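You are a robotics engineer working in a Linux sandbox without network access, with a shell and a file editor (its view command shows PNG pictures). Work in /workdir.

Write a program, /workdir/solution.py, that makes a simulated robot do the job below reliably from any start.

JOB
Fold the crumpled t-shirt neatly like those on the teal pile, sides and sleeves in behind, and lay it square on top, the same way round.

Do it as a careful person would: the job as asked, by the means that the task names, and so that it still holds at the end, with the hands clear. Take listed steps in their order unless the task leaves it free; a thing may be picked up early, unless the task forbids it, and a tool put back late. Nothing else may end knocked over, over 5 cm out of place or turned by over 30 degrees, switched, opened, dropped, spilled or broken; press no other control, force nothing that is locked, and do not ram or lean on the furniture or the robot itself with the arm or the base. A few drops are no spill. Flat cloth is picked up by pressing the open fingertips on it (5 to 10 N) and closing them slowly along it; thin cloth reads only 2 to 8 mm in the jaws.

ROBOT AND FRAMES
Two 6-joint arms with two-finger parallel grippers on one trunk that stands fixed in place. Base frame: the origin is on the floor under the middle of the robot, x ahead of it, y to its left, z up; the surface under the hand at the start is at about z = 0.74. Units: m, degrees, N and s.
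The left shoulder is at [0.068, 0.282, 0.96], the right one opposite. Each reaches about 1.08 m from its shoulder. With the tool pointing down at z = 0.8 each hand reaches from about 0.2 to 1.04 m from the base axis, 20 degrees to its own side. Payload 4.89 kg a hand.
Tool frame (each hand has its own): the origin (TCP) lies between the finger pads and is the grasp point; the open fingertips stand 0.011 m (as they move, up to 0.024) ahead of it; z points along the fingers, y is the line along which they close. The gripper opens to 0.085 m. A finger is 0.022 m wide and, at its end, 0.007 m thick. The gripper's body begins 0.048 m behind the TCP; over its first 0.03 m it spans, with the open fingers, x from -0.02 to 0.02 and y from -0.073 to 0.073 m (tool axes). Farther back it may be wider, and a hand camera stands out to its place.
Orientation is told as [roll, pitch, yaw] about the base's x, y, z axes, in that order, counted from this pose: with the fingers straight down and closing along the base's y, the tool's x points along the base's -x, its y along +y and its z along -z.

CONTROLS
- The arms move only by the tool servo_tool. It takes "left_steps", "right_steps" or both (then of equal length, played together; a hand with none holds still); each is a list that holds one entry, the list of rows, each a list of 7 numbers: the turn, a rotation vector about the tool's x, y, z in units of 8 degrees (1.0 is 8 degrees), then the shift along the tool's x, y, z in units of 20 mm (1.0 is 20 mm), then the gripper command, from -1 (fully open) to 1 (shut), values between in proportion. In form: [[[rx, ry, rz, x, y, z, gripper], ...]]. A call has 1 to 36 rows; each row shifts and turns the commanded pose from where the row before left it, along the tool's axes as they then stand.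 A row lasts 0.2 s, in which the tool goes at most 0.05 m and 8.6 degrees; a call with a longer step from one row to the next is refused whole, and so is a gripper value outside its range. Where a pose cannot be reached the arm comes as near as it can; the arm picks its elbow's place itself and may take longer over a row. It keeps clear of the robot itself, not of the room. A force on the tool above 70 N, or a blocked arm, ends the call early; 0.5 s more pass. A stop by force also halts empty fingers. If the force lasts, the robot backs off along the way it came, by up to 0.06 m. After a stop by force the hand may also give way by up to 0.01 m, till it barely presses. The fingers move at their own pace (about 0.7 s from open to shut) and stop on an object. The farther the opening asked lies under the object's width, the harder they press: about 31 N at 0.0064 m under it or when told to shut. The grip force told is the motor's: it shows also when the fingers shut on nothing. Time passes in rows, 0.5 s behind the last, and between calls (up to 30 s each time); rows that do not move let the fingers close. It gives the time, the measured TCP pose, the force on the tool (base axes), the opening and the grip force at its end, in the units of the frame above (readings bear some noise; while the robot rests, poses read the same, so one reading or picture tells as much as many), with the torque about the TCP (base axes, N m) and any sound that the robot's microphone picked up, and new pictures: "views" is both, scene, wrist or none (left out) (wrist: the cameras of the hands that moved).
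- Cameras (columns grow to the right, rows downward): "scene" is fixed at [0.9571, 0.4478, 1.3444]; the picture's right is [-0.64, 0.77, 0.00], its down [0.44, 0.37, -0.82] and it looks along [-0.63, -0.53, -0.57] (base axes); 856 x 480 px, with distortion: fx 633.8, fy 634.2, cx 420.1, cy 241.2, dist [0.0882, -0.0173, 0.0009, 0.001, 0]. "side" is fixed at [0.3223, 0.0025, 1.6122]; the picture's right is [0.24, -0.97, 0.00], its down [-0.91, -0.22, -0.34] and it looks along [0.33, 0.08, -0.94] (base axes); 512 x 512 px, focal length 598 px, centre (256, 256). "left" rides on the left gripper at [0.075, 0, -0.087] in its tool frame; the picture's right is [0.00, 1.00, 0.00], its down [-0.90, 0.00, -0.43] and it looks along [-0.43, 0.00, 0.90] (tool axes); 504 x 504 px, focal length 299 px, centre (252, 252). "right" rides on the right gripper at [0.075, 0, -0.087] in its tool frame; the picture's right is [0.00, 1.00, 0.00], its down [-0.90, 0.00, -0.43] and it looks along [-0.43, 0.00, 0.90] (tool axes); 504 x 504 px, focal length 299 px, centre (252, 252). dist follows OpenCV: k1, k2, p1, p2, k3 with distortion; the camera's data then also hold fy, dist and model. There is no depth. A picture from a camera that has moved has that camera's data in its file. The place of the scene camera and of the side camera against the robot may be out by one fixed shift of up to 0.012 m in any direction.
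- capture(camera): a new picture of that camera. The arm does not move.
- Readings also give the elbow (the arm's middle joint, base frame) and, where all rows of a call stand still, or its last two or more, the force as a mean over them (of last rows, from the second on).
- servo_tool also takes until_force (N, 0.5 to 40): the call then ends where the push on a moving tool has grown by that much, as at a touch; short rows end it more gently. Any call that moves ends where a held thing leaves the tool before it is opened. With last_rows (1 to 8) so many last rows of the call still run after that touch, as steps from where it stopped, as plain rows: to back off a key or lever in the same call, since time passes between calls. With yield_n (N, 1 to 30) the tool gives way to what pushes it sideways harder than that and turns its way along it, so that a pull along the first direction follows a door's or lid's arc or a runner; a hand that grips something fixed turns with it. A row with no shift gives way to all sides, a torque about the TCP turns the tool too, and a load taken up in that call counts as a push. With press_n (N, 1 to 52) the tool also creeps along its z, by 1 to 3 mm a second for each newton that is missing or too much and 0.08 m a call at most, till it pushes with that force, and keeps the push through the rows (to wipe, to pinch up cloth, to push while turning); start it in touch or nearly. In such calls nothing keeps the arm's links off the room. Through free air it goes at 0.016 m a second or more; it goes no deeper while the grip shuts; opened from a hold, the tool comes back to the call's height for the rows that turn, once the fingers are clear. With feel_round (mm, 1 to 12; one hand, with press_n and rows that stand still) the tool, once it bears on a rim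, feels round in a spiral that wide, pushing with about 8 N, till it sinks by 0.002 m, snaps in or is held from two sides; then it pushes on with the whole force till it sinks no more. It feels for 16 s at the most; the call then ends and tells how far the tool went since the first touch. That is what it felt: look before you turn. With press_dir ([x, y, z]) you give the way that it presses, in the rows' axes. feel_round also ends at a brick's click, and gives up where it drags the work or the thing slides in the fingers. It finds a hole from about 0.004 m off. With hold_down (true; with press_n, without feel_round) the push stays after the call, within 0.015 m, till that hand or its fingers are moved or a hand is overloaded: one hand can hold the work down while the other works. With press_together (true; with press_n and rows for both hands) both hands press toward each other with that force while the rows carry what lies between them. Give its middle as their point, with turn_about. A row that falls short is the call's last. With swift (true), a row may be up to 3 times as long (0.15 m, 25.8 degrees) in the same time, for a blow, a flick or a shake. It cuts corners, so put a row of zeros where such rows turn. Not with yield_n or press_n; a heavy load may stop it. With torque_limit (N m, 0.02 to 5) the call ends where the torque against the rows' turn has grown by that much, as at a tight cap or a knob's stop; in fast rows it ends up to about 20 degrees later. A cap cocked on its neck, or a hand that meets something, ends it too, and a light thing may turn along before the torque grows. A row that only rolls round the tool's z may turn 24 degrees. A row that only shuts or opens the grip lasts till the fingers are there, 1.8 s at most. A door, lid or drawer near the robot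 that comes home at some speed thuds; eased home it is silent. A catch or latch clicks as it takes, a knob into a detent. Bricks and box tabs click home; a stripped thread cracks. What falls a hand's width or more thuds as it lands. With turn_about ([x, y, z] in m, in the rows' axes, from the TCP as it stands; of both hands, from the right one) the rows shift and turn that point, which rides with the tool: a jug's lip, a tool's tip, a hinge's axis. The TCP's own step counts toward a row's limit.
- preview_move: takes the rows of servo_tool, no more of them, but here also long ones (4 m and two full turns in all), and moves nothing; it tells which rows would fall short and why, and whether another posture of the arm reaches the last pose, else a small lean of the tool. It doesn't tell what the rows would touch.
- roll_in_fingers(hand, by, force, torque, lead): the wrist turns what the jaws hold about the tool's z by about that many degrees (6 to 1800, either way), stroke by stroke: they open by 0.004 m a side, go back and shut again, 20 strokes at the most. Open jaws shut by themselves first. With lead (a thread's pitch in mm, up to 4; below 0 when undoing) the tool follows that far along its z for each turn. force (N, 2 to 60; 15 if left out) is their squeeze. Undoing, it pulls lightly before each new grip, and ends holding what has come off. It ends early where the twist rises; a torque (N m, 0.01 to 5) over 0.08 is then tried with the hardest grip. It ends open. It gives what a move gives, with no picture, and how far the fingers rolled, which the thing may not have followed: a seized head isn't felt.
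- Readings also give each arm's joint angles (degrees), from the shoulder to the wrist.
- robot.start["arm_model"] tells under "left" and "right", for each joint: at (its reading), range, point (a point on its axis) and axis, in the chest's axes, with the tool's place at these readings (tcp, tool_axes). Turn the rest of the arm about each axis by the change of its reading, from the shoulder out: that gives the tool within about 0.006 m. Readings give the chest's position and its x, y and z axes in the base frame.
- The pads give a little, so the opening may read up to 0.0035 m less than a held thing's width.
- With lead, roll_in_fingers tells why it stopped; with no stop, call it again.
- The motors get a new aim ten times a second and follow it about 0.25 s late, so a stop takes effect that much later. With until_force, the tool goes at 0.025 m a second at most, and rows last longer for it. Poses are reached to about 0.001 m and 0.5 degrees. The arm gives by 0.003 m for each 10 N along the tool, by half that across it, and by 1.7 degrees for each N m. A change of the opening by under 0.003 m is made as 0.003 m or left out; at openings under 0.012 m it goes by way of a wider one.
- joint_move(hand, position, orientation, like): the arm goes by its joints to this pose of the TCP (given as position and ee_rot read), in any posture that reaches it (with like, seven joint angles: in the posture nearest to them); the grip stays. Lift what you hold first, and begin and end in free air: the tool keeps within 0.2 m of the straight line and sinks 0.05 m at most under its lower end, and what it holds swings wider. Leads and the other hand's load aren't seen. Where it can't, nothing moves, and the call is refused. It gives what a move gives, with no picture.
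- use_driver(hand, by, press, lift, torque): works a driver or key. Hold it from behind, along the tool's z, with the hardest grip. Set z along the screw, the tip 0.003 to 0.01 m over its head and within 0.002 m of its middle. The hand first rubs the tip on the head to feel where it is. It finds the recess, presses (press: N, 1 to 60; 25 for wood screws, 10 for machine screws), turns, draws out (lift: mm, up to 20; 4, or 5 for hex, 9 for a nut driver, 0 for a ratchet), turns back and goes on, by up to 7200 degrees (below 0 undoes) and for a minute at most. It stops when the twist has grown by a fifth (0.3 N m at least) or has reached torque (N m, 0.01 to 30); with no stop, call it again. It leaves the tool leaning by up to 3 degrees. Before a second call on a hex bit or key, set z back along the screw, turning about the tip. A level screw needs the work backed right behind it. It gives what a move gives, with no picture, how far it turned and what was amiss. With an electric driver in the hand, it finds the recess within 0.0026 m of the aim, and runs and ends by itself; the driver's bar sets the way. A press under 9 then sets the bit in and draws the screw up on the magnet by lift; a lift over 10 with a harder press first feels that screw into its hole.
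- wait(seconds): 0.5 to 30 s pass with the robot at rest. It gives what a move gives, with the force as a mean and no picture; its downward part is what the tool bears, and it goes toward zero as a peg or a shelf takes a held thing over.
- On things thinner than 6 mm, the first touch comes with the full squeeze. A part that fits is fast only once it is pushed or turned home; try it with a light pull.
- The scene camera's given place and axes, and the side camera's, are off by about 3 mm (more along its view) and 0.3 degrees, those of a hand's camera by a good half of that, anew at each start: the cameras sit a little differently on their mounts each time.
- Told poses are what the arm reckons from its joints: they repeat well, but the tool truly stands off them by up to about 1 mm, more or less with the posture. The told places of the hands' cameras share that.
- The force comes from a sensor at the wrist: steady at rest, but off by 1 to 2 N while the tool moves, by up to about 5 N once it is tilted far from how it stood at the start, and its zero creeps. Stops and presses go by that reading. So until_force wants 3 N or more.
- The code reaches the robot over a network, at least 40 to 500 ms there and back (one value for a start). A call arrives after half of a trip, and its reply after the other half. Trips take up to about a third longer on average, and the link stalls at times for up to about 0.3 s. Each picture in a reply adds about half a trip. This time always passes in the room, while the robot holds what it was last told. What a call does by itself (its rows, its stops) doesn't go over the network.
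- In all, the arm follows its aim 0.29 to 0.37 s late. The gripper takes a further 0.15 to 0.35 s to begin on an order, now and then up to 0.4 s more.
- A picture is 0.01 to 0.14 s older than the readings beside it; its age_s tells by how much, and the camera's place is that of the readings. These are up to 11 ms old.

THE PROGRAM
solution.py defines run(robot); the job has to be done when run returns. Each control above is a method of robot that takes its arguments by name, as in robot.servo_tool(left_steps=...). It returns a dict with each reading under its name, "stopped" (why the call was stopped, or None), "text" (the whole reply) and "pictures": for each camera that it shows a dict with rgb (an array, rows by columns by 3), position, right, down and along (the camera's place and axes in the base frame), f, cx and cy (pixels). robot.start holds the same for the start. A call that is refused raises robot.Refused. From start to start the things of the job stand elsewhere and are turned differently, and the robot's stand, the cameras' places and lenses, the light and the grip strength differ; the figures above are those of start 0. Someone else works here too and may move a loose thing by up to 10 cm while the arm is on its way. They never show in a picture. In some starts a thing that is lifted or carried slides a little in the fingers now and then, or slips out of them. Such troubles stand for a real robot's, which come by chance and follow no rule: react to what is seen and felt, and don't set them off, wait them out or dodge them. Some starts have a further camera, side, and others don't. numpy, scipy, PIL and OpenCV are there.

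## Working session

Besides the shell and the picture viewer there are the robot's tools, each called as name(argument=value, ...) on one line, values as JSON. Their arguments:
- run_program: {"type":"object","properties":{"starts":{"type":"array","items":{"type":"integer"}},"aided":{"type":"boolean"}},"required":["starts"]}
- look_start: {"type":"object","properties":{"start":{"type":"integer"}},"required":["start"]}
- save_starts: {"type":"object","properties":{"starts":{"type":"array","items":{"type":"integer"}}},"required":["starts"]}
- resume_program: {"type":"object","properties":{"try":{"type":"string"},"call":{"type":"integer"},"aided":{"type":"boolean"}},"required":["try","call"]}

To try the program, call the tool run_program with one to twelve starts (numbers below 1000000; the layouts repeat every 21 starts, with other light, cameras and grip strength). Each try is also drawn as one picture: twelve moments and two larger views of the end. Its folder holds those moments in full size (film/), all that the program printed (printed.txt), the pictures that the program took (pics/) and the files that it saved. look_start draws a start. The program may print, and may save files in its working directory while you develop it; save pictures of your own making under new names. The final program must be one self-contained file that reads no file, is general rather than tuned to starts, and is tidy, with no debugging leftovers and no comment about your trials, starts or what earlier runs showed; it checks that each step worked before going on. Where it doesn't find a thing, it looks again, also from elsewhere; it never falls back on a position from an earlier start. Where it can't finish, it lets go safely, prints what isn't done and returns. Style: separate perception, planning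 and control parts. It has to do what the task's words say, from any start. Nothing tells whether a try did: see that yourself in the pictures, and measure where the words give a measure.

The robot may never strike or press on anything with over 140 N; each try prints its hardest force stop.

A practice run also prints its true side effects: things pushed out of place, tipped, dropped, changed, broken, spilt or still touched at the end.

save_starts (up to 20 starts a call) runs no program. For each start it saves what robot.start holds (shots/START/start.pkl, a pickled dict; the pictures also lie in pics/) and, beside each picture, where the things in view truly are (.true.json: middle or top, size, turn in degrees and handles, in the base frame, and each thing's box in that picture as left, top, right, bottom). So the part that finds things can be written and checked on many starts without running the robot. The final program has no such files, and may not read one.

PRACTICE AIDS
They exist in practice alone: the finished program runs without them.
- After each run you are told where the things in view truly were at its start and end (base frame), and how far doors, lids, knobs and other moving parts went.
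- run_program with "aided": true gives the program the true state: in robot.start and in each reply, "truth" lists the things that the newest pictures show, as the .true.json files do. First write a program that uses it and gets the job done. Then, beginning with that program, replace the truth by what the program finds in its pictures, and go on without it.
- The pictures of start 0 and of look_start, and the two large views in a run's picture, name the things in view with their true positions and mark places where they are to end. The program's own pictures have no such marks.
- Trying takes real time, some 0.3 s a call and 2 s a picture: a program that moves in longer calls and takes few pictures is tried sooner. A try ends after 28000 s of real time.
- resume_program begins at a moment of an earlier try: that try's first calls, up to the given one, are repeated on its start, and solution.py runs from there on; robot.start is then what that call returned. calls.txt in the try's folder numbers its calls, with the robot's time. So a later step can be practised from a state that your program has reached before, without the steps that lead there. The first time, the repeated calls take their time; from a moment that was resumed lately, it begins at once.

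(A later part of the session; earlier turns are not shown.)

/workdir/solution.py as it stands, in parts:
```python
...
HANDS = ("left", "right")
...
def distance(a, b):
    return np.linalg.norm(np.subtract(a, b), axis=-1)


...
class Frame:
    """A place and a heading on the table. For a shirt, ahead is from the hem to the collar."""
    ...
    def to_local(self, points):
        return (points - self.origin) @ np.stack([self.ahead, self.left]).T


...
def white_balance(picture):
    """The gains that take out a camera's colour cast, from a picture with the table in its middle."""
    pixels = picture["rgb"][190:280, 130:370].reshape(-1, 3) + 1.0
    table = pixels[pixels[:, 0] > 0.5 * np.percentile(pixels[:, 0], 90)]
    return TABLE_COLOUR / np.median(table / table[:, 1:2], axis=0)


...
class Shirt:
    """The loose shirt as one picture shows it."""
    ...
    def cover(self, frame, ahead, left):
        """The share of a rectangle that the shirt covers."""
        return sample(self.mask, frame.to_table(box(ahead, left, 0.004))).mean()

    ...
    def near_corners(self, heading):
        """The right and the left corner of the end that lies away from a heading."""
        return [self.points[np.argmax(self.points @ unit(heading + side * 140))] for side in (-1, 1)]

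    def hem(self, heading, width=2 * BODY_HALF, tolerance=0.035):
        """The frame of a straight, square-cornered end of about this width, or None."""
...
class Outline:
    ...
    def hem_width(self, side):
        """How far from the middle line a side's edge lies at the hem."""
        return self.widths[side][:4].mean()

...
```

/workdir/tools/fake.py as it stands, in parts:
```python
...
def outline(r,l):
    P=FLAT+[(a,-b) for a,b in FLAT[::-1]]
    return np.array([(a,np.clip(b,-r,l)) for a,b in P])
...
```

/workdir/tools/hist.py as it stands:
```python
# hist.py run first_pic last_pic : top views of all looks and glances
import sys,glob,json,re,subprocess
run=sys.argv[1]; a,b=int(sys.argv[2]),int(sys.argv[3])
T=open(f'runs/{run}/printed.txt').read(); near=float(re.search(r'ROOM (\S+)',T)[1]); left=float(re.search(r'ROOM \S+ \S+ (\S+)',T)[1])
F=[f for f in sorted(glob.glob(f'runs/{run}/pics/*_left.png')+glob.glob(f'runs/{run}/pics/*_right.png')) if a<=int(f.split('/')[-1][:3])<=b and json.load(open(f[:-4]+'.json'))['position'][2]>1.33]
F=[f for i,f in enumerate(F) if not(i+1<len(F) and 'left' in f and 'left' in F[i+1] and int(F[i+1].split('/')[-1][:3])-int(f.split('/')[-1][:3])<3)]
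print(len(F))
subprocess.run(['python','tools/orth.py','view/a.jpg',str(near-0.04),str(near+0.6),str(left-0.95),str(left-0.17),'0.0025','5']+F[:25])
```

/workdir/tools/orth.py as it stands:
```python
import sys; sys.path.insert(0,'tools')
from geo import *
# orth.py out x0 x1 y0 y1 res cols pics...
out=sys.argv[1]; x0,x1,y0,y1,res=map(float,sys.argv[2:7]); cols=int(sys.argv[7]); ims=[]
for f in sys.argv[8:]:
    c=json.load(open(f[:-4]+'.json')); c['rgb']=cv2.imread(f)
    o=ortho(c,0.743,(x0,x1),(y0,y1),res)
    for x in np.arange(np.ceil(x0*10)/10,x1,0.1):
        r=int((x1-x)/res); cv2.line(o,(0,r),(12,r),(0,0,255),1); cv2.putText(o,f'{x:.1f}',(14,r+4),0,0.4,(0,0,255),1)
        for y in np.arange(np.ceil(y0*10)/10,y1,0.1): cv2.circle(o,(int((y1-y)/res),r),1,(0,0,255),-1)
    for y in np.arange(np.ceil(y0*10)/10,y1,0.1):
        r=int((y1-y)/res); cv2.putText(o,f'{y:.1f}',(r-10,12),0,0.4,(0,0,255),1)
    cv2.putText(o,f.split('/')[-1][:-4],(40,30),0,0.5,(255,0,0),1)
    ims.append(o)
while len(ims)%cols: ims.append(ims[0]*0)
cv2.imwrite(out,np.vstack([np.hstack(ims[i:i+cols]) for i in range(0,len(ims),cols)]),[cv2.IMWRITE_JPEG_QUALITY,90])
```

View /workdir/view/a.jpg

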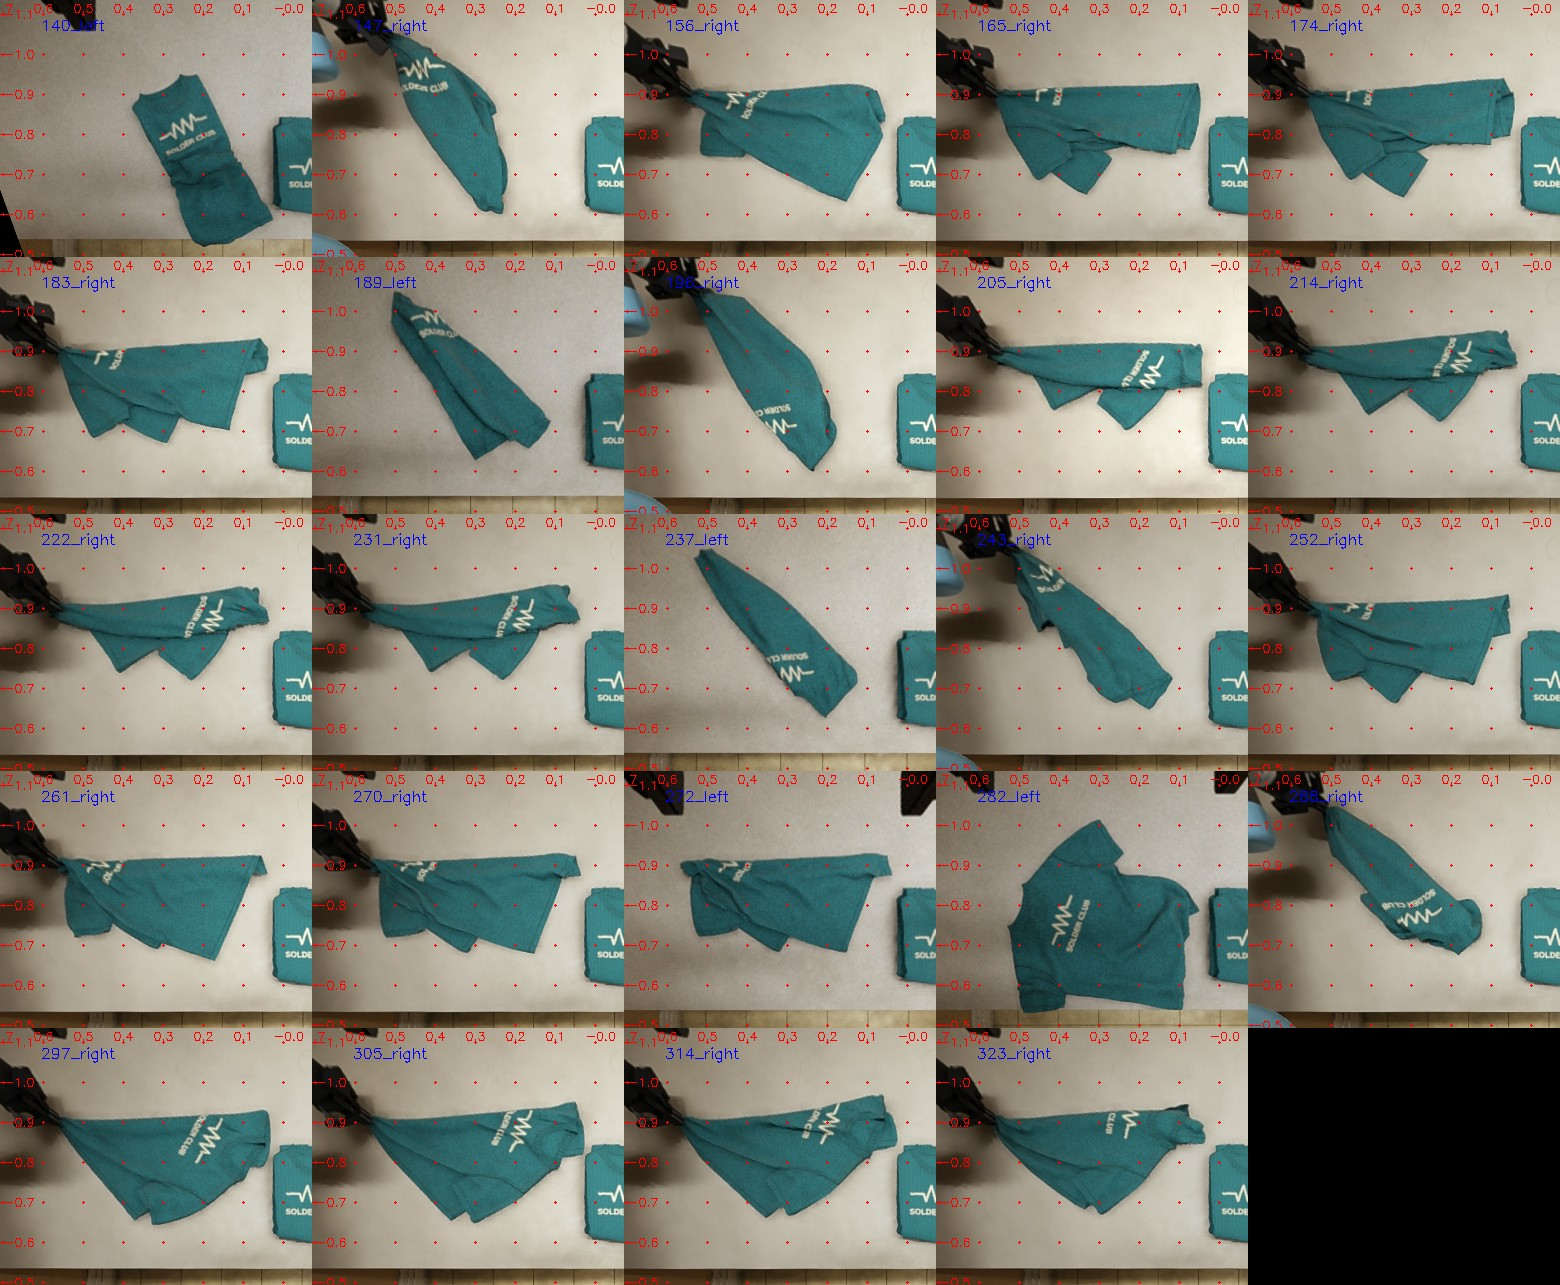

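```bash
cd /workdir; python tools/hist.py 029_start4 85 999; cp view/a.jpg view/b.jpg; grep -n 'STEP\|stretch\|pinch/press\|did not\|REACH' runs/029_start4/printed.txt | sed -n '18,200p' | sed 's/real=[0-9]*//; s/stopped.*//; s/work\/shake_out\///' | cut -c1-260; python tools/hist.py 029_start19 100 999; grep -n 'STEP\|stretch\|did not\|REACH' runs/029_start19/printed.txt | sed 's/real=[0-9]*//; s/stopped.*//; s/work\/shake_out\///' | cut -c1-160
```

```text
29
85:STEP take_off 
88:[64] work/take_off/pinch/press t=230.6  l [0.859, 0.131, 0.816] [0, 0, 26] F6 g8.1 | r [0.481, -0.36, 1.126] [0, 0, 0] F0 g40.3 
95:STEP shake_out 
98:[72] grasp_corner/grasp/pinch/press t=259.3  l [0.868, 0.336, 0.772] [0, 0, 57] F6 g6.5 | r [0.479, -0.359, 1.124] [0, 0, 0] F1 g40.3 
107:STEP shake_out 
110:[81] grasp_corner/grasp/pinch/press t=305.6  l [0.818, 0.287, 0.77] [0, 0, 73] F7 g7.1 | r [0.48, -0.36, 1.125] [0, 0, 0] F1 g40.3 
120:STEP shake_out 
123:[90] grasp_corner/grasp/pinch/press t=342.3  l [0.616, 0.375, 0.769] [0, 0, 3] F7 g8.7 | r [0.48, -0.36, 1.125] [0, 0, 0] F0 g40.3 
133:STEP shake_out 
136:[99] grasp_corner/grasp/pinch/press t=376.4  l [0.717, 0.25, 0.77] [0, 0, 32] F5 g5.3 | r [0.48, -0.36, 1.126] [0, 0, 0] F0 g40.0 
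142:[105] grasp_corner/grasp/pinch/press t=402.0  l [1.009, 0.567, 0.793] [9, 15, -139] F1 g3.7 | r [0.649, 0.304, 0.767] [0, -8, 81] F7 g3.7 
144:[107] hang_between_corners/stretch t=413.4  l [0.539, 0.669, 1.242] [0, 0, -90] F3 g3.7 | r [0.536, 0.16, 1.241] [-11, -14, 92] F1 g3.7 
152:STEP shake_out 
155:[115] grasp_corner/grasp/pinch/press t=440.1  l [0.879, 0.699, 0.771] [0, 0, 64] F6 g7.1 | r [0.48, -0.361, 1.125] [0, 0, 0] F1 g40.3 
161:[121] grasp_corner/grasp/pinch/press t=467.7  l [1.011, 0.565, 0.793] [-10, -15, 41] F1 g7.1 | r [0.688, 0.21, 0.766] [0, 0, 64] F7 g2.5 
163:[123] hang_between_corners/stretch t=480.5  l [0.54, 0.669, 1.244] [0, 0, 90] F4 g7.1 | r [0.54, 0.115, 1.241] [-10, -14, 91] F2 g2.5 
168:[128] grasp_corner/grasp/pinch t=497.7  l [0.88, 0.705, 0.796] [0, 0, 90] F1 g7.1 | r [0.907, 0.19, 0.827] [15, 53, -84] F1 g40.0  REACH row 2 (row 2: joint 3 at its end (1 is at the shoulder); short by 0.005 m and 2.0 degrees)
169:A step did not work: the right hand fell short.
178:STEP shake_out 
181:[137] grasp_corner/grasp/pinch/press t=522.6  l [0.881, 0.711, 0.768] [0, 0, 74] F5 g7.1 | r [0.481, -0.361, 1.124] [0, 0, 0] F1 g40.3 
187:[143] grasp_corner/grasp/pinch/press t=545.6  l [1.011, 0.566, 0.794] [-10, -16, 41] F1 g6.8 | r [0.72, 0.178, 0.766] [0, 0, 55] F5 g2.8 
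189:[145] hang_between_corners/stretch t=558.6  l [0.542, 0.668, 1.245] [0, 0, 90] F4 g6.8 | r [0.536, 0.104, 1.239] [-11, -14, 92] F2 g2.8 
195:[151] grasp_corner/grasp/pinch/press t=583.6  l [0.879, 0.705, 0.796] [0, 0, 90] F2 g6.8 | r [0.658, 0.392, 0.767] [0, 38, -158] F5 g2.8 
198:[154] hang_between_corners/stretch t=601.4  l [0.54, 0.633, 1.245] [0, 0, 90] F4 g6.8 | r [0.533, 0.203, 1.244] [14, 20, -88] F2 g2.5 
204:[160] grasp_corner/grasp/pinch/press t=622.3  l [0.88, 0.659, 0.795] [0, 0, 90] F1 g6.8 | r [0.569, 0.312, 0.766] [0, 0, 46] F6 g2.8 
206:[162] hang_between_corners/stretch t=635.7  l [0.541, 0.667, 1.245] [0, 0, 90] F3 g6.8 | r [0.536, 0.106, 1.239] [-11, -14, 91] F2 g2.8 
211:[167] grasp_corner/grasp/pinch t=653.5  l [0.879, 0.705, 0.796] [0, 0, 90] F1 g6.8 | r [0.708, 0.417, 0.816] [9, -47, 19] F2 g40.3  REACH row 2 (row 2: joint 3 at its end (1 is at the shoulder); short by 0.006 m and 1.0 degrees)
212:A step did not work: the right hand fell short.
221:STEP shake_out 
224:[176] grasp_corner/grasp/pinch/press t=680.4  l [0.866, 0.552, 0.776] [0, 0, 93] F5 g6.8 | r [0.48, -0.36, 1.125] [0, 0, 0] F0 g40.3 
233:STEP shake_out 
236:[185] grasp_corner/grasp/pinch/press t=714.2  l [0.749, 0.386, 0.768] [0, 0, 38] F5 g3.1 | r [0.48, -0.36, 1.124] [0, 0, 0] F0 g40.0 
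242:[191] grasp_corner/grasp/pinch/press t=740.9  l [1.014, 0.566, 0.798] [9, 16, -139] F1 g3.1 | r [0.606, 0.269, 0.766] [0, 0, 81] F5 g4.7 
244:[193] hang_between_corners/stretch t=755.6  l [0.539, 0.666, 1.243] [0, 0, -90] F3 g3.1 | r [0.537, 0.093, 1.24] [-11, -14, 92] F2 g4.7 
251:[200] grasp_corner/grasp/pinch/press t=782.9  l [0.592, 0.515, 0.768] [0, 0, -22] F5 g4.7 | r [0.48, -0.36, 1.126] [0, 0, 0] F1 g39.7 
253:[202] grasp_corner/grasp/pinch t=788.8  l [0.592, 0.515, 0.768] [0, 0, -22] F4 g4.7 | r [0.918, 0.173, 0.822] [10, 51, -92] F1 g39.7  REACH row 2 (row 2: joint 3 at its end (1 is at the shoulder); short by 0.015 m and 3.0 degrees)
254:A step did not work: the right hand fell short.
264:STEP shake_out 
267:[211] grasp_corner/grasp/pinch/press t=813.0  l [0.883, 0.698, 0.768] [0, 0, 70] F6 g3.7 | r [0.481, -0.361, 1.126] [0, 0, 0] F1 g40.0 
273:[217] grasp_corner/grasp/pinch/press t=836.6  l [1.01, 0.566, 0.793] [-9, -15, 41] F2 g3.7 | r [0.716, 0.185, 0.766] [0, 0, 79] F7 g4.3 
275:[219] hang_between_corners/stretch t=851.1  l [0.538, 0.668, 1.242] [0, 0, 90] F4 g3.7 | r [0.54, 0.082, 1.242] [-11, -14, 92] F2 g4.0 
282:[226] grasp_corner/grasp/pinch/press t=874.6  l [0.598, 0.535, 0.768] [0, 0, -24] F6 g3.7 | r [0.481, -0.36, 1.126] [0, 0, 0] F1 g40.0 
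284:[228] grasp_corner/grasp/pinch t=880.4  l [0.598, 0.535, 0.768] [0, 0, -24] F5 g3.7 | r [0.916, 0.179, 0.817] [8, 50, -96] F2 g40.0  REACH row 2 (row 2: joint 3 at its end (1 is at the shoulder); short by 0.007 m and 2.0 degrees)
285:A step did not work: the right hand fell short.
295:STEP shake_out 
298:[237] grasp_corner/grasp/pinch/press t=913.2  l [0.896, 0.707, 0.767] [0, 0, 63] F5 g4.0 | r [0.479, -0.361, 1.125] [0, 0, 0] F1 g40.3 
304:[243] grasp_corner/grasp/pinch/press t=942.2  l [1.012, 0.566, 0.794] [-10, -16, 41] F1 g4.0 | r [0.71, 0.201, 0.766] [0, 0, 82] F7 g4.0 
306:[245] hang_between_corners/stretch t=956.4  l [0.541, 0.668, 1.245] [0, 0, 90] F3 g4.0 | r [0.531, 0.09, 1.239] [-11, -14, 91] F1 g4.0 
313:[252] grasp_corner/grasp/pinch/press t=982.0  l [0.591, 0.531, 0.768] [0, 0, -24] F4 g3.7 | r [0.48, -0.36, 1.125] [0, 0, 0] F1 g40.0 
315:[254] grasp_corner/grasp/pinch t=987.9  l [0.591, 0.531, 0.768] [0, 0, -24] F5 g3.7 | r [0.912, 0.182, 0.824] [10, 51, -92] F1 g40.0  REACH row 2 (row 2: joint 3 at its end (1 is at the shoulder); short by 0.015 m and 3.0 degrees)
316:A step did not work: the right hand fell short.
40
5:STEP shake_out 
16:[13] hang_between_corners/stretch t=47.6  l [0.395, 0.297, 1.246] [0, 0, 90] F2 g3.6 | r [0.395, -0.23, 1.243] [0, 0, 90] F2 g4.1 
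24:[21] hang_between_corners/stretch t=79.2  l [0.394, 0.292, 1.245] [0, 0, 90] F3 g4.1 | r [0.395, -0.246, 1.242] [0, 0, -90] F3 g4.1 
32:[29] hang_between_corners/stretch t=117.0  l [0.395, 0.292, 1.244] [0, 0, 90] F3 g4.1 | r [0.4, -0.276, 1.243] [1, 0, 90] F3 g3.1 
40:[37] hang_between_corners/stretch t=147.6  l [0.394, 0.292, 1.245] [0, 0, 90] F3 g4.1 | r [0.393, -0.236, 1.242] [0, 0, 90] F3 g3.6 
48:STEP spread 
53:[47] work/spread/stretch t=182.8  l [0.632, 0.243, 1.27] [0, 0, 0] F3 g4.1 | r [0.636, -0.035, 1.268] [0, 0, 0] F3 g3.6 
60:STEP tuck_right 
71:STEP tuck_left 
80:STEP stack 
92:A step did not work: the shirt is on the pile, but forced.
100:STEP take_off 
110:STEP shake_out 
121:[98] hang_between_corners/stretch t=383.3  l [0.395, 0.293, 1.245] [0, 0, -90] F3 g2.9 | r [0.397, -0.262, 1.243] [0, 0, 90] F2 g3.6 
133:[110] hang_between_corners/stretch t=425.6  l [0.397, 0.294, 1.242] [0, 0, -90] F3 g3.6 | r [0.395, -0.226, 1.242] [0, 0, -90] F3 g4.1 
141:[118] hang_between_corners/stretch t=457.0  l [0.393, 0.296, 1.244] [0, 0, -90] F3 g3.6 | r [0.395, -0.228, 1.243] [0, 0, -90] F3 g4.8 
149:STEP spread 
154:[128] work/spread/stretch t=491.6  l [0.633, 0.246, 1.27] [0, 0, 0] F2 g4.8 | r [0.635, -0.042, 1.269] [0, 0, 0] F2 g3.6 
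160:STEP shake_out 
171:[143] hang_between_corners/stretch t=550.7  l [0.393, 0.294, 1.243] [0, 0, 90] F3 g4.3 | r [0.393, -0.222, 1.241] [0, 0, 90] F2 g4.1 
179:[151] hang_between_corners/stretch t=582.6  l [0.396, 0.293, 1.246] [0, 0, 90] F3 g4.3 | r [0.394, -0.251, 1.243] [0, 0, 90] F3 g3.6 
187:[159] hang_between_corners/stretch t=618.9  l [0.395, 0.294, 1.245] [0, 0, 90] F3 g4.3 | r [0.393, -0.25, 1.241] [0, 0, 90] F2 g4.1 
195:[167] hang_between_corners/stretch t=652.1  l [0.396, 0.296, 1.246] [0, 0, 90] F3 g4.3 | r [0.391, -0.248, 1.241] [0, 0, -90] F3 g4.3 
206:STEP shake_out 
217:[186] hang_between_corners/stretch t=738.4  l [0.396, 0.292, 1.246] [0, 0, -90] F4 g4.1 | r [0.394, -0.289, 1.243] [0, 0, 90] F4 g3.6 
225:[194] hang_between_corners/stretch t=768.5  l [0.393, 0.294, 1.244] [0, 0, -90] F3 g4.1 | r [0.397, -0.222, 1.243] [0, 0, 90] F3 g4.1 
233:[202] hang_between_corners/stretch t=806.4  l [0.393, 0.294, 1.244] [0, 0, -90] F3 g4.1 | r [0.392, -0.278, 1.242] [0, 0, 90] F3 g4.1 
245:[214] hang_between_corners/stretch t=846.4  l [0.396, 0.285, 1.244] [0, 0, -90] F3 g3.6 | r [0.392, -0.176, 1.241] [0, 0, 90] F3 g6.0 
256:STEP shake_out 
267:[233] hang_between_corners/stretch t=934.7  l [0.394, 0.295, 1.244] [0, 0, -90] F2 g4.3 | r [0.396, -0.248, 1.241] [0, 0, 90] F2 g4.3 
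275:[241] hang_between_corners/stretch t=966.8  l [0.394, 0.293, 1.245] [0, 0, -90] F3 g4.3 | r [0.394, -0.26, 1.242] [0, 0, -90] F3 g4.8 
287:[253] hang_between_corners/stretch t=1009.2  l [0.395, 0.271, 1.243] [0, 0, -90] F2 g3.1 | r [0.394, -0.177, 1.242] [0, 0, 90] F2 g4.3 
295:STEP spread 
300:[263] work/spread/stretch t=1044.0  l [0.633, 0.196, 1.269] [0, 0, 0] F2 g3.6 | r [0.634, -0.074, 1.27] [0, 0, 0] F3 g4.3 
307:STEP tuck_right 
318:STEP tuck_left 
327:STEP shake_out 
338:[291] hang_between_corners/stretch t=1166.1  l [0.395, 0.284, 1.246] [0, 0, 90] F3 g3.1 | r [0.397, -0.187, 1.244] [1, 0, 90] F3 g4.3 
346:[299] hang_between_corners/stretch t=1198.3  l [0.393, 0.293, 1.244] [0, 0, 90] F3 g3.1 | r [0.395, -0.237, 1.243] [0, 0, 90] F3 g6.0 
354:[307] hang_between_corners/stretch t=1230.4  l [0.394, 0.294, 1.244] [0, 0, 90] F2 g3.1 | r [0.391, -0.232, 1.239] [0, 0, 90] F2 g6.5 
362:[315] hang_between_corners/stretch t=1262.1  l [0.394, 0.293, 1.245] [0, 0, 90] F2 g3.1 | r [0.395, -0.223, 1.243] [0, 0, -90] F2 g5.5 
373:STEP shake_out 
384:[334] hang_between_corners/stretch t=1344.2  l [0.394, 0.294, 1.245] [0, 0, -90] F3 g3.1 | r [0.396, -0.273, 1.242] [0, 0, 90] F3 g3.6 
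396:[346] hang_between_corners/stretch t=1390.2  l [0.395, 0.292, 1.244] [0, 0, -90] F3 g3.6 | r [0.392, -0.199, 1.241] [0, 0, -90] F3 g6.5 
404:[354] hang_between_corners/stretch t=1424.0  l [0.395, 0.293, 1.245] [0, 0, -90] F3 g3.6 | r [0.398, -0.292, 1.243] [1, 0, 90] F3 g4.1 
412:[362] hang_between_corners/stretch t=1460.6  l [0.395, 0.286, 1.245] [0, 0, -90] F3 g3.6 | r [0.396, -0.236, 1.241] [0, 0, 90] F3 g4.1 
420:STEP spread 
425:[372] work/spread/stretch t=1497.6  l [0.633, 0.202, 1.269] [0, 0, 0] F3 g4.1 | r [0.635, -0.095, 1.27] [0, 0, 0] F3 g3.6 
```

View /workdir/view/b.jpg

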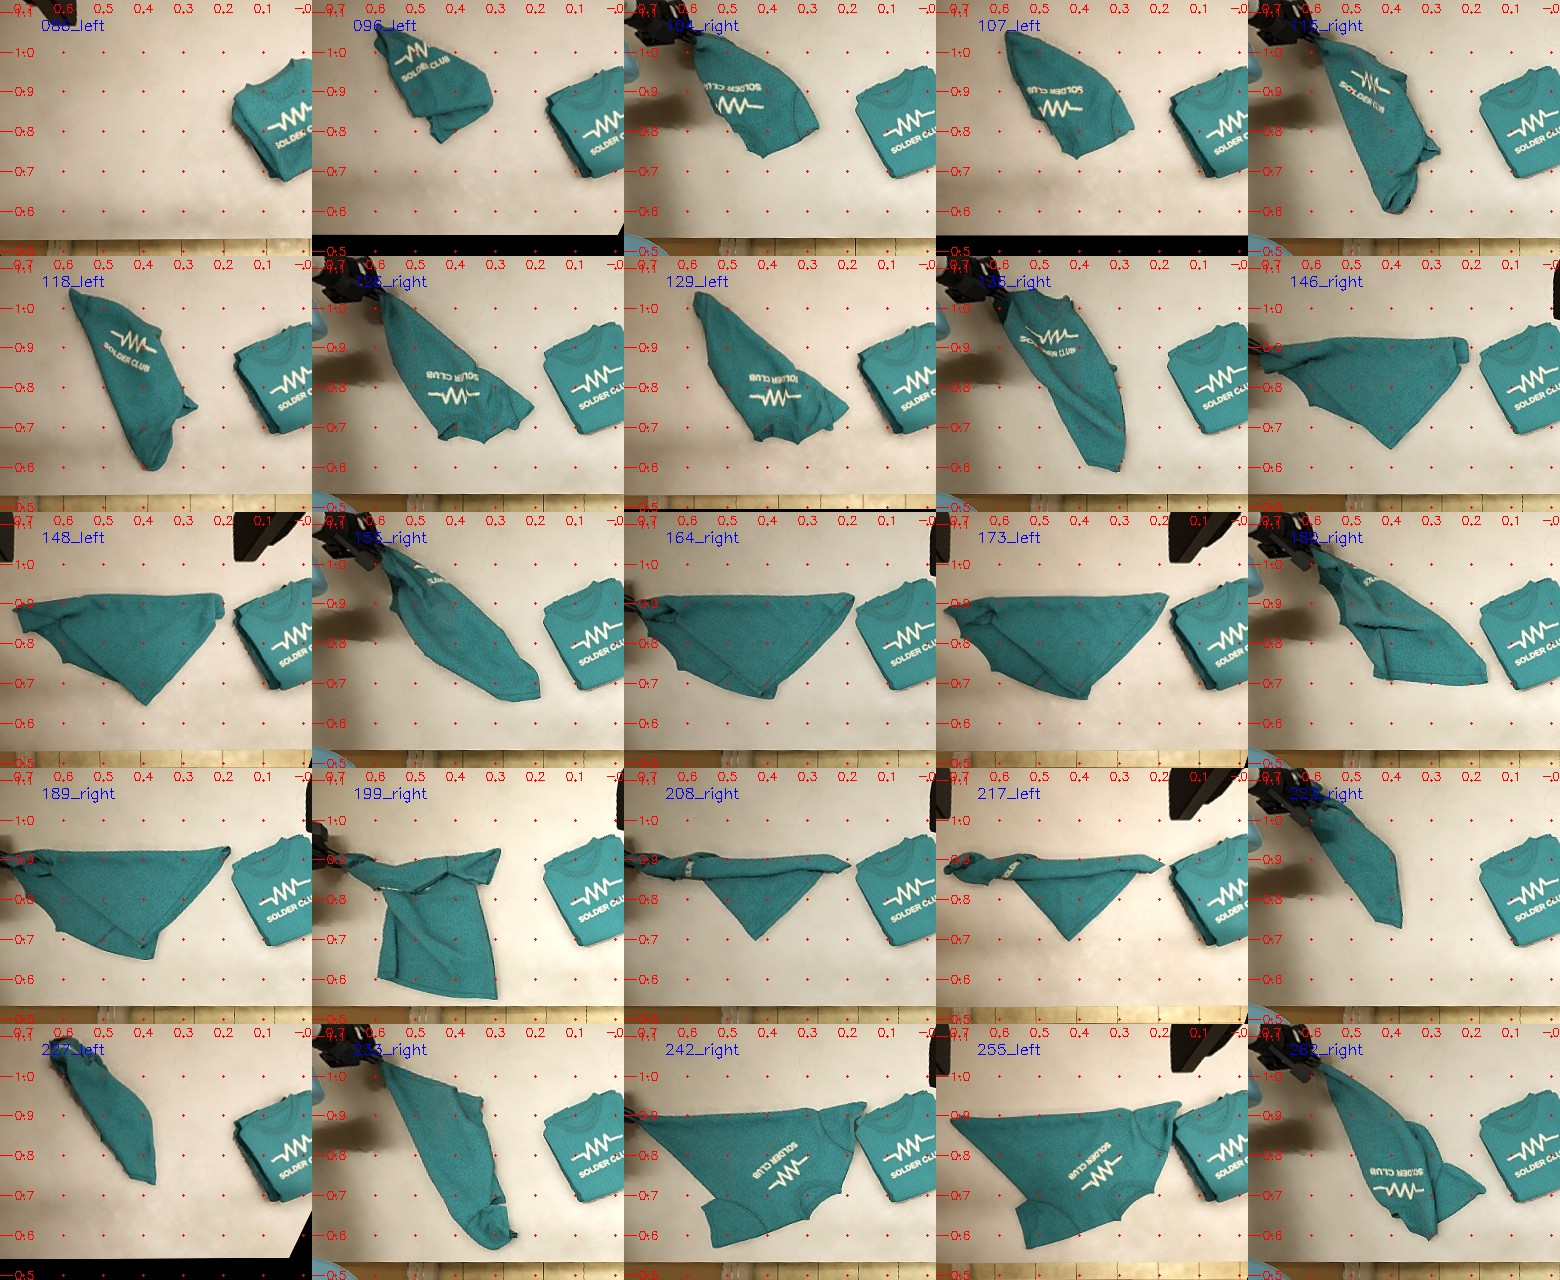

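View /workdir/view/a.jpg

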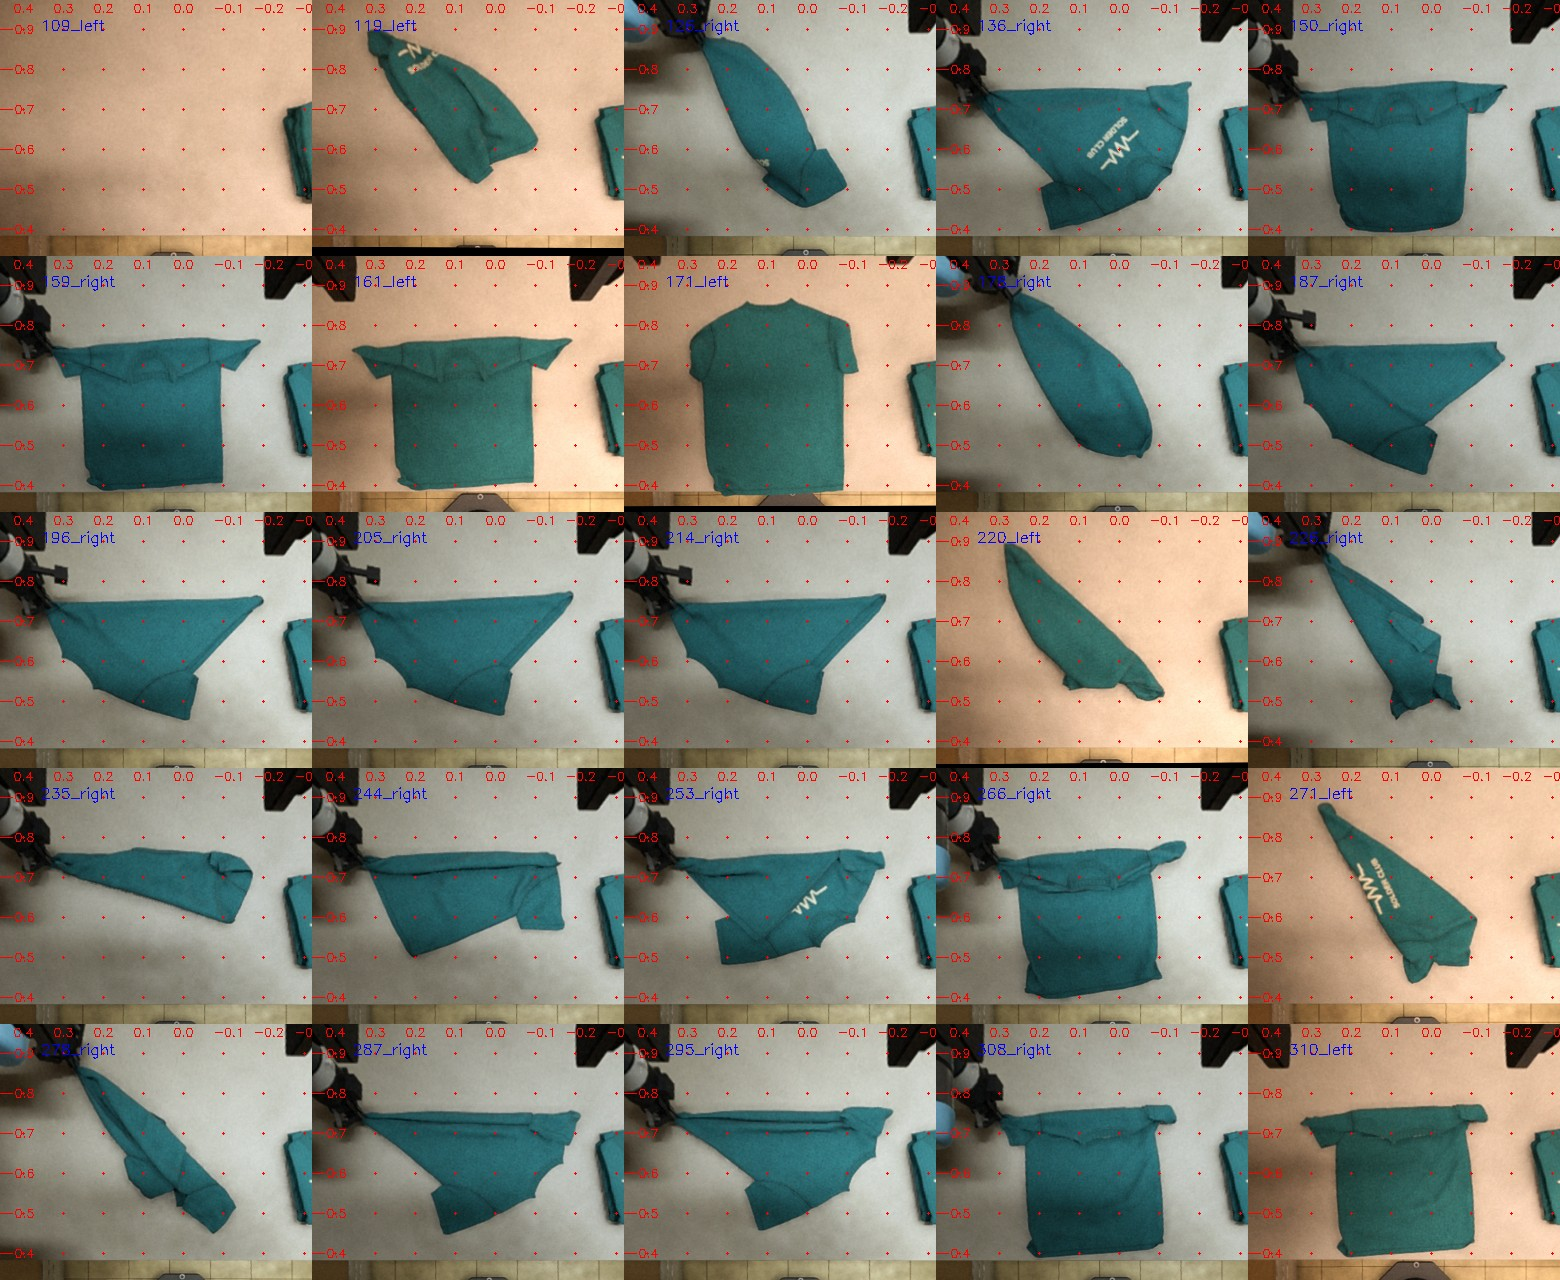

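```bash
cd /workdir; cat > tools/t27.py <<'EOF'
import sys,json,glob,re,os
exec(open('solution.py').read())
def load(f,g=1):
    c=json.load(open(f[:-4]+'.json')); c['rgb']=cv2.imread(f)[...,::-1]*g; return c
for run in sys.argv[1:]:
    txt=open(f'runs/{run}/printed.txt').read()
    m=re.search(r'pile \(\[([^\]]*)\], ([-\d.]+)\)',txt); pile=Frame(eval(m[1]),float(m[2])); near=float(re.search(r'ROOM (\S+)',txt)[1]) if 'ROOM ' in txt else 0
    G={h:white_balance(load(f'runs/{run}/pics/001_{h}.png')) for h in HANDS}
    prev=None
    for f in sorted(glob.glob(f'runs/{run}/pics/*_left.png'))[3:]:
        c=load(f,G['left'])
        if c['position'][2]<1.33: continue
        s=Shirt(c,pile,near)
        if not s.found: continue
        if prev and s.area>0.1:
            o=s.outline; print(prev,'-> hem %s'%(np.round([o.hem_width('left'),o.hem_width('right')],3) if o and len(o.aheads)>4 else None),flush=True)
        prev=None; h=s.hem(0)
        if h and not (s.outline and s.outline.spread_out):
            r,l=s.near_corners(h.heading); L=h.to_local(s.points); half=distance(r,l)/2
            bulge=-L[abs(L[:,1])<half,0].min()
            band=lambda a,b:L[(L[:,0]>a)&(L[:,0]<b),1]
            w=band(0.08,0.12)
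            prev='%s %s area %.3f head %.1f width %.3f bulge %.3f sides %.3f %.3f cornerfill %.2f %.2f'%(run,f[-12:-9],s.area,h.heading,2*half,bulge,w.max()-half,-w.min()-half,s.cover(h,(0,.05),(half-.05,half)),s.cover(h,(0,.05),(-half,.05-half)))
EOF
ls runs | grep '^0\(2[679]\|31\)' | xargs -P 8 -n 1 python tools/t27.py | sort
```

```text
026_start13 026 area 0.129 head -4.5 width 0.331 bulge 0.011 sides 0.013 0.003 cornerfill 0.99 1.00 -> hem [0.171 0.159]
026_start17 027 area 0.130 head -5.9 width 0.330 bulge 0.009 sides 0.004 0.011 cornerfill 0.99 1.00 -> hem [0.165 0.148]
026_start17 073 area 0.108 head 5.5 width 0.334 bulge 0.005 sides 0.002 0.008 cornerfill 0.99 1.00 -> hem [0.147 0.179]
026_start2 026 area 0.134 head 1.7 width 0.336 bulge 0.006 sides 0.007 0.005 cornerfill 0.97 1.00 -> hem [0.172 0.157]
026_start20 027 area 0.133 head 1.7 width 0.332 bulge 0.015 sides 0.021 -0.003 cornerfill 1.00 0.96 -> hem [0.167 0.154]
026_start6 025 area 0.127 head 9.5 width 0.341 bulge 0.008 sides 0.001 0.007 cornerfill 1.00 0.96 -> hem [0.17  0.152]
026_start8 028 area 0.128 head -2.8 width 0.328 bulge 0.018 sides 0.008 0.006 cornerfill 0.98 1.00 -> hem [0.172 0.133]
027_start11 027 area 0.135 head 1.0 width 0.330 bulge 0.008 sides 0.005 0.012 cornerfill 0.98 1.00 -> hem [0.172 0.163]
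027_start15 026 area 0.128 head 3.4 width 0.339 bulge 0.008 sides 0.001 0.002 cornerfill 0.96 1.00 -> hem [0.168 0.16 ]
027_start2 027 area 0.130 head 2.1 width 0.332 bulge 0.007 sides 0.002 0.008 cornerfill 0.97 1.00 -> hem [0.171 0.152]
027_start5 025 area 0.126 head 3.1 width 0.334 bulge 0.013 sides 0.010 0.003 cornerfill 0.94 1.00 -> hem [0.163 0.161]
027_start7 025 area 0.119 head 10.5 width 0.340 bulge 0.008 sides 0.002 0.006 cornerfill 1.00 1.00 -> hem [0.17  0.156]
027_start9 027 area 0.132 head 2.9 width 0.320 bulge 0.010 sides 0.006 0.022 cornerfill 0.95 0.94 -> hem [0.171 0.161]
029_start10 212 area 0.133 head 4.3 width 0.321 bulge 0.015 sides 0.021 0.005 cornerfill 1.00 1.00 -> hem [0.168 0.157]
029_start14 027 area 0.135 head 2.6 width 0.346 bulge 0.007 sides 0.002 0.002 cornerfill 1.00 1.00 -> hem [0.165 0.163]
029_start14 156 area 0.122 head -6.7 width 0.340 bulge 0.003 sides 0.004 -0.003 cornerfill 1.00 0.96 -> hem [0.165 0.167]
029_start19 063 area 0.126 head -1.8 width 0.322 bulge 0.005 sides 0.012 0.010 cornerfill 1.00 1.00 -> hem [0.16  0.169]
029_start19 161 area 0.133 head 0.7 width 0.328 bulge 0.017 sides 0.011 0.003 cornerfill 0.97 1.00 -> hem None
029_start19 310 area 0.124 head 5.7 width 0.322 bulge 0.015 sides 0.004 0.010 cornerfill 0.99 1.00 -> hem [0.18  0.136]
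029_start2 025 area 0.130 head 1.4 width 0.334 bulge 0.009 sides 0.007 0.006 cornerfill 0.90 1.00 -> hem [0.171 0.154]
029_start4 027 area 0.138 head 4.3 width 0.349 bulge 0.006 sides 0.001 0.002 cornerfill 0.99 0.99 -> hem [0.173 0.156]
029_start7 026 area 0.137 head 3.0 width 0.344 bulge 0.007 sides 0.004 0.003 cornerfill 1.00 1.00 -> hem [0.168 0.168]
029_start7 117 area 0.134 head 3.0 width 0.342 bulge 0.006 sides -0.000 0.008 cornerfill 1.00 1.00 -> hem [0.172 0.165]
031_start21 026 area 0.126 head 6.9 width 0.332 bulge 0.007 sides 0.003 0.010 cornerfill 1.00 1.00 -> hem [0.168 0.16 ]
031_start22 065 area 0.120 head -8.0 width 0.329 bulge 0.019 sides 0.008 0.006 cornerfill 1.00 1.00 -> hem [0.154 0.147]
031_start22 272 area 0.087 head -6.8 width 0.371 bulge 0.020 sides 0.029 0.030 cornerfill 0.98 0.99 -> hem [0.127 0.164]
031_start23 026 area 0.131 head 4.1 width 0.339 bulge 0.006 sides 0.004 0.005 cornerfill 0.97 0.99 -> hem [0.175 0.158]
031_start24 027 area 0.135 head 4.3 width 0.345 bulge 0.005 sides 0.003 0.004 cornerfill 1.00 1.00 -> hem [0.171 0.166]
031_start25 027 area 0.136 head 4.3 width 0.345 bulge 0.008 sides 0.002 0.005 cornerfill 1.00 1.00 -> hem [0.177 0.151]
031_start27 027 area 0.132 head 3.7 width 0.339 bulge 0.006 sides 0.003 0.005 cornerfill 1.00 1.00 -> hem [0.161 0.169]
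031_start31 025 area 0.119 head 8.6 width 0.334 bulge 0.009 sides 0.005 0.007 cornerfill 1.00 1.00 -> hem [0.168 0.16 ]
031_start33 027 area 0.127 head 5.1 width 0.335 bulge 0.006 sides 0.001 0.008 cornerfill 0.99 0.96 -> hem [0.162 0.164]
031_start37 026 area 0.131 head 4.0 width 0.345 bulge 0.007 sides 0.003 0.003 cornerfill 1.00 1.00 -> hem [0.178 0.163]
031_start38 026 area 0.125 head -7.6 width 0.331 bulge 0.015 sides 0.010 0.004 cornerfill 1.00 0.99 -> hem [0.161 0.15 ]
031_start39 025 area 0.132 head 4.8 width 0.337 bulge 0.008 sides 0.002 0.009 cornerfill 0.95 1.00 -> hem [0.172 0.159]
031_start40 063 area 0.121 head -2.2 width 0.316 bulge 0.008 sides 0.007 0.015 cornerfill 1.00 1.00 -> hem [0.153 0.173]
```

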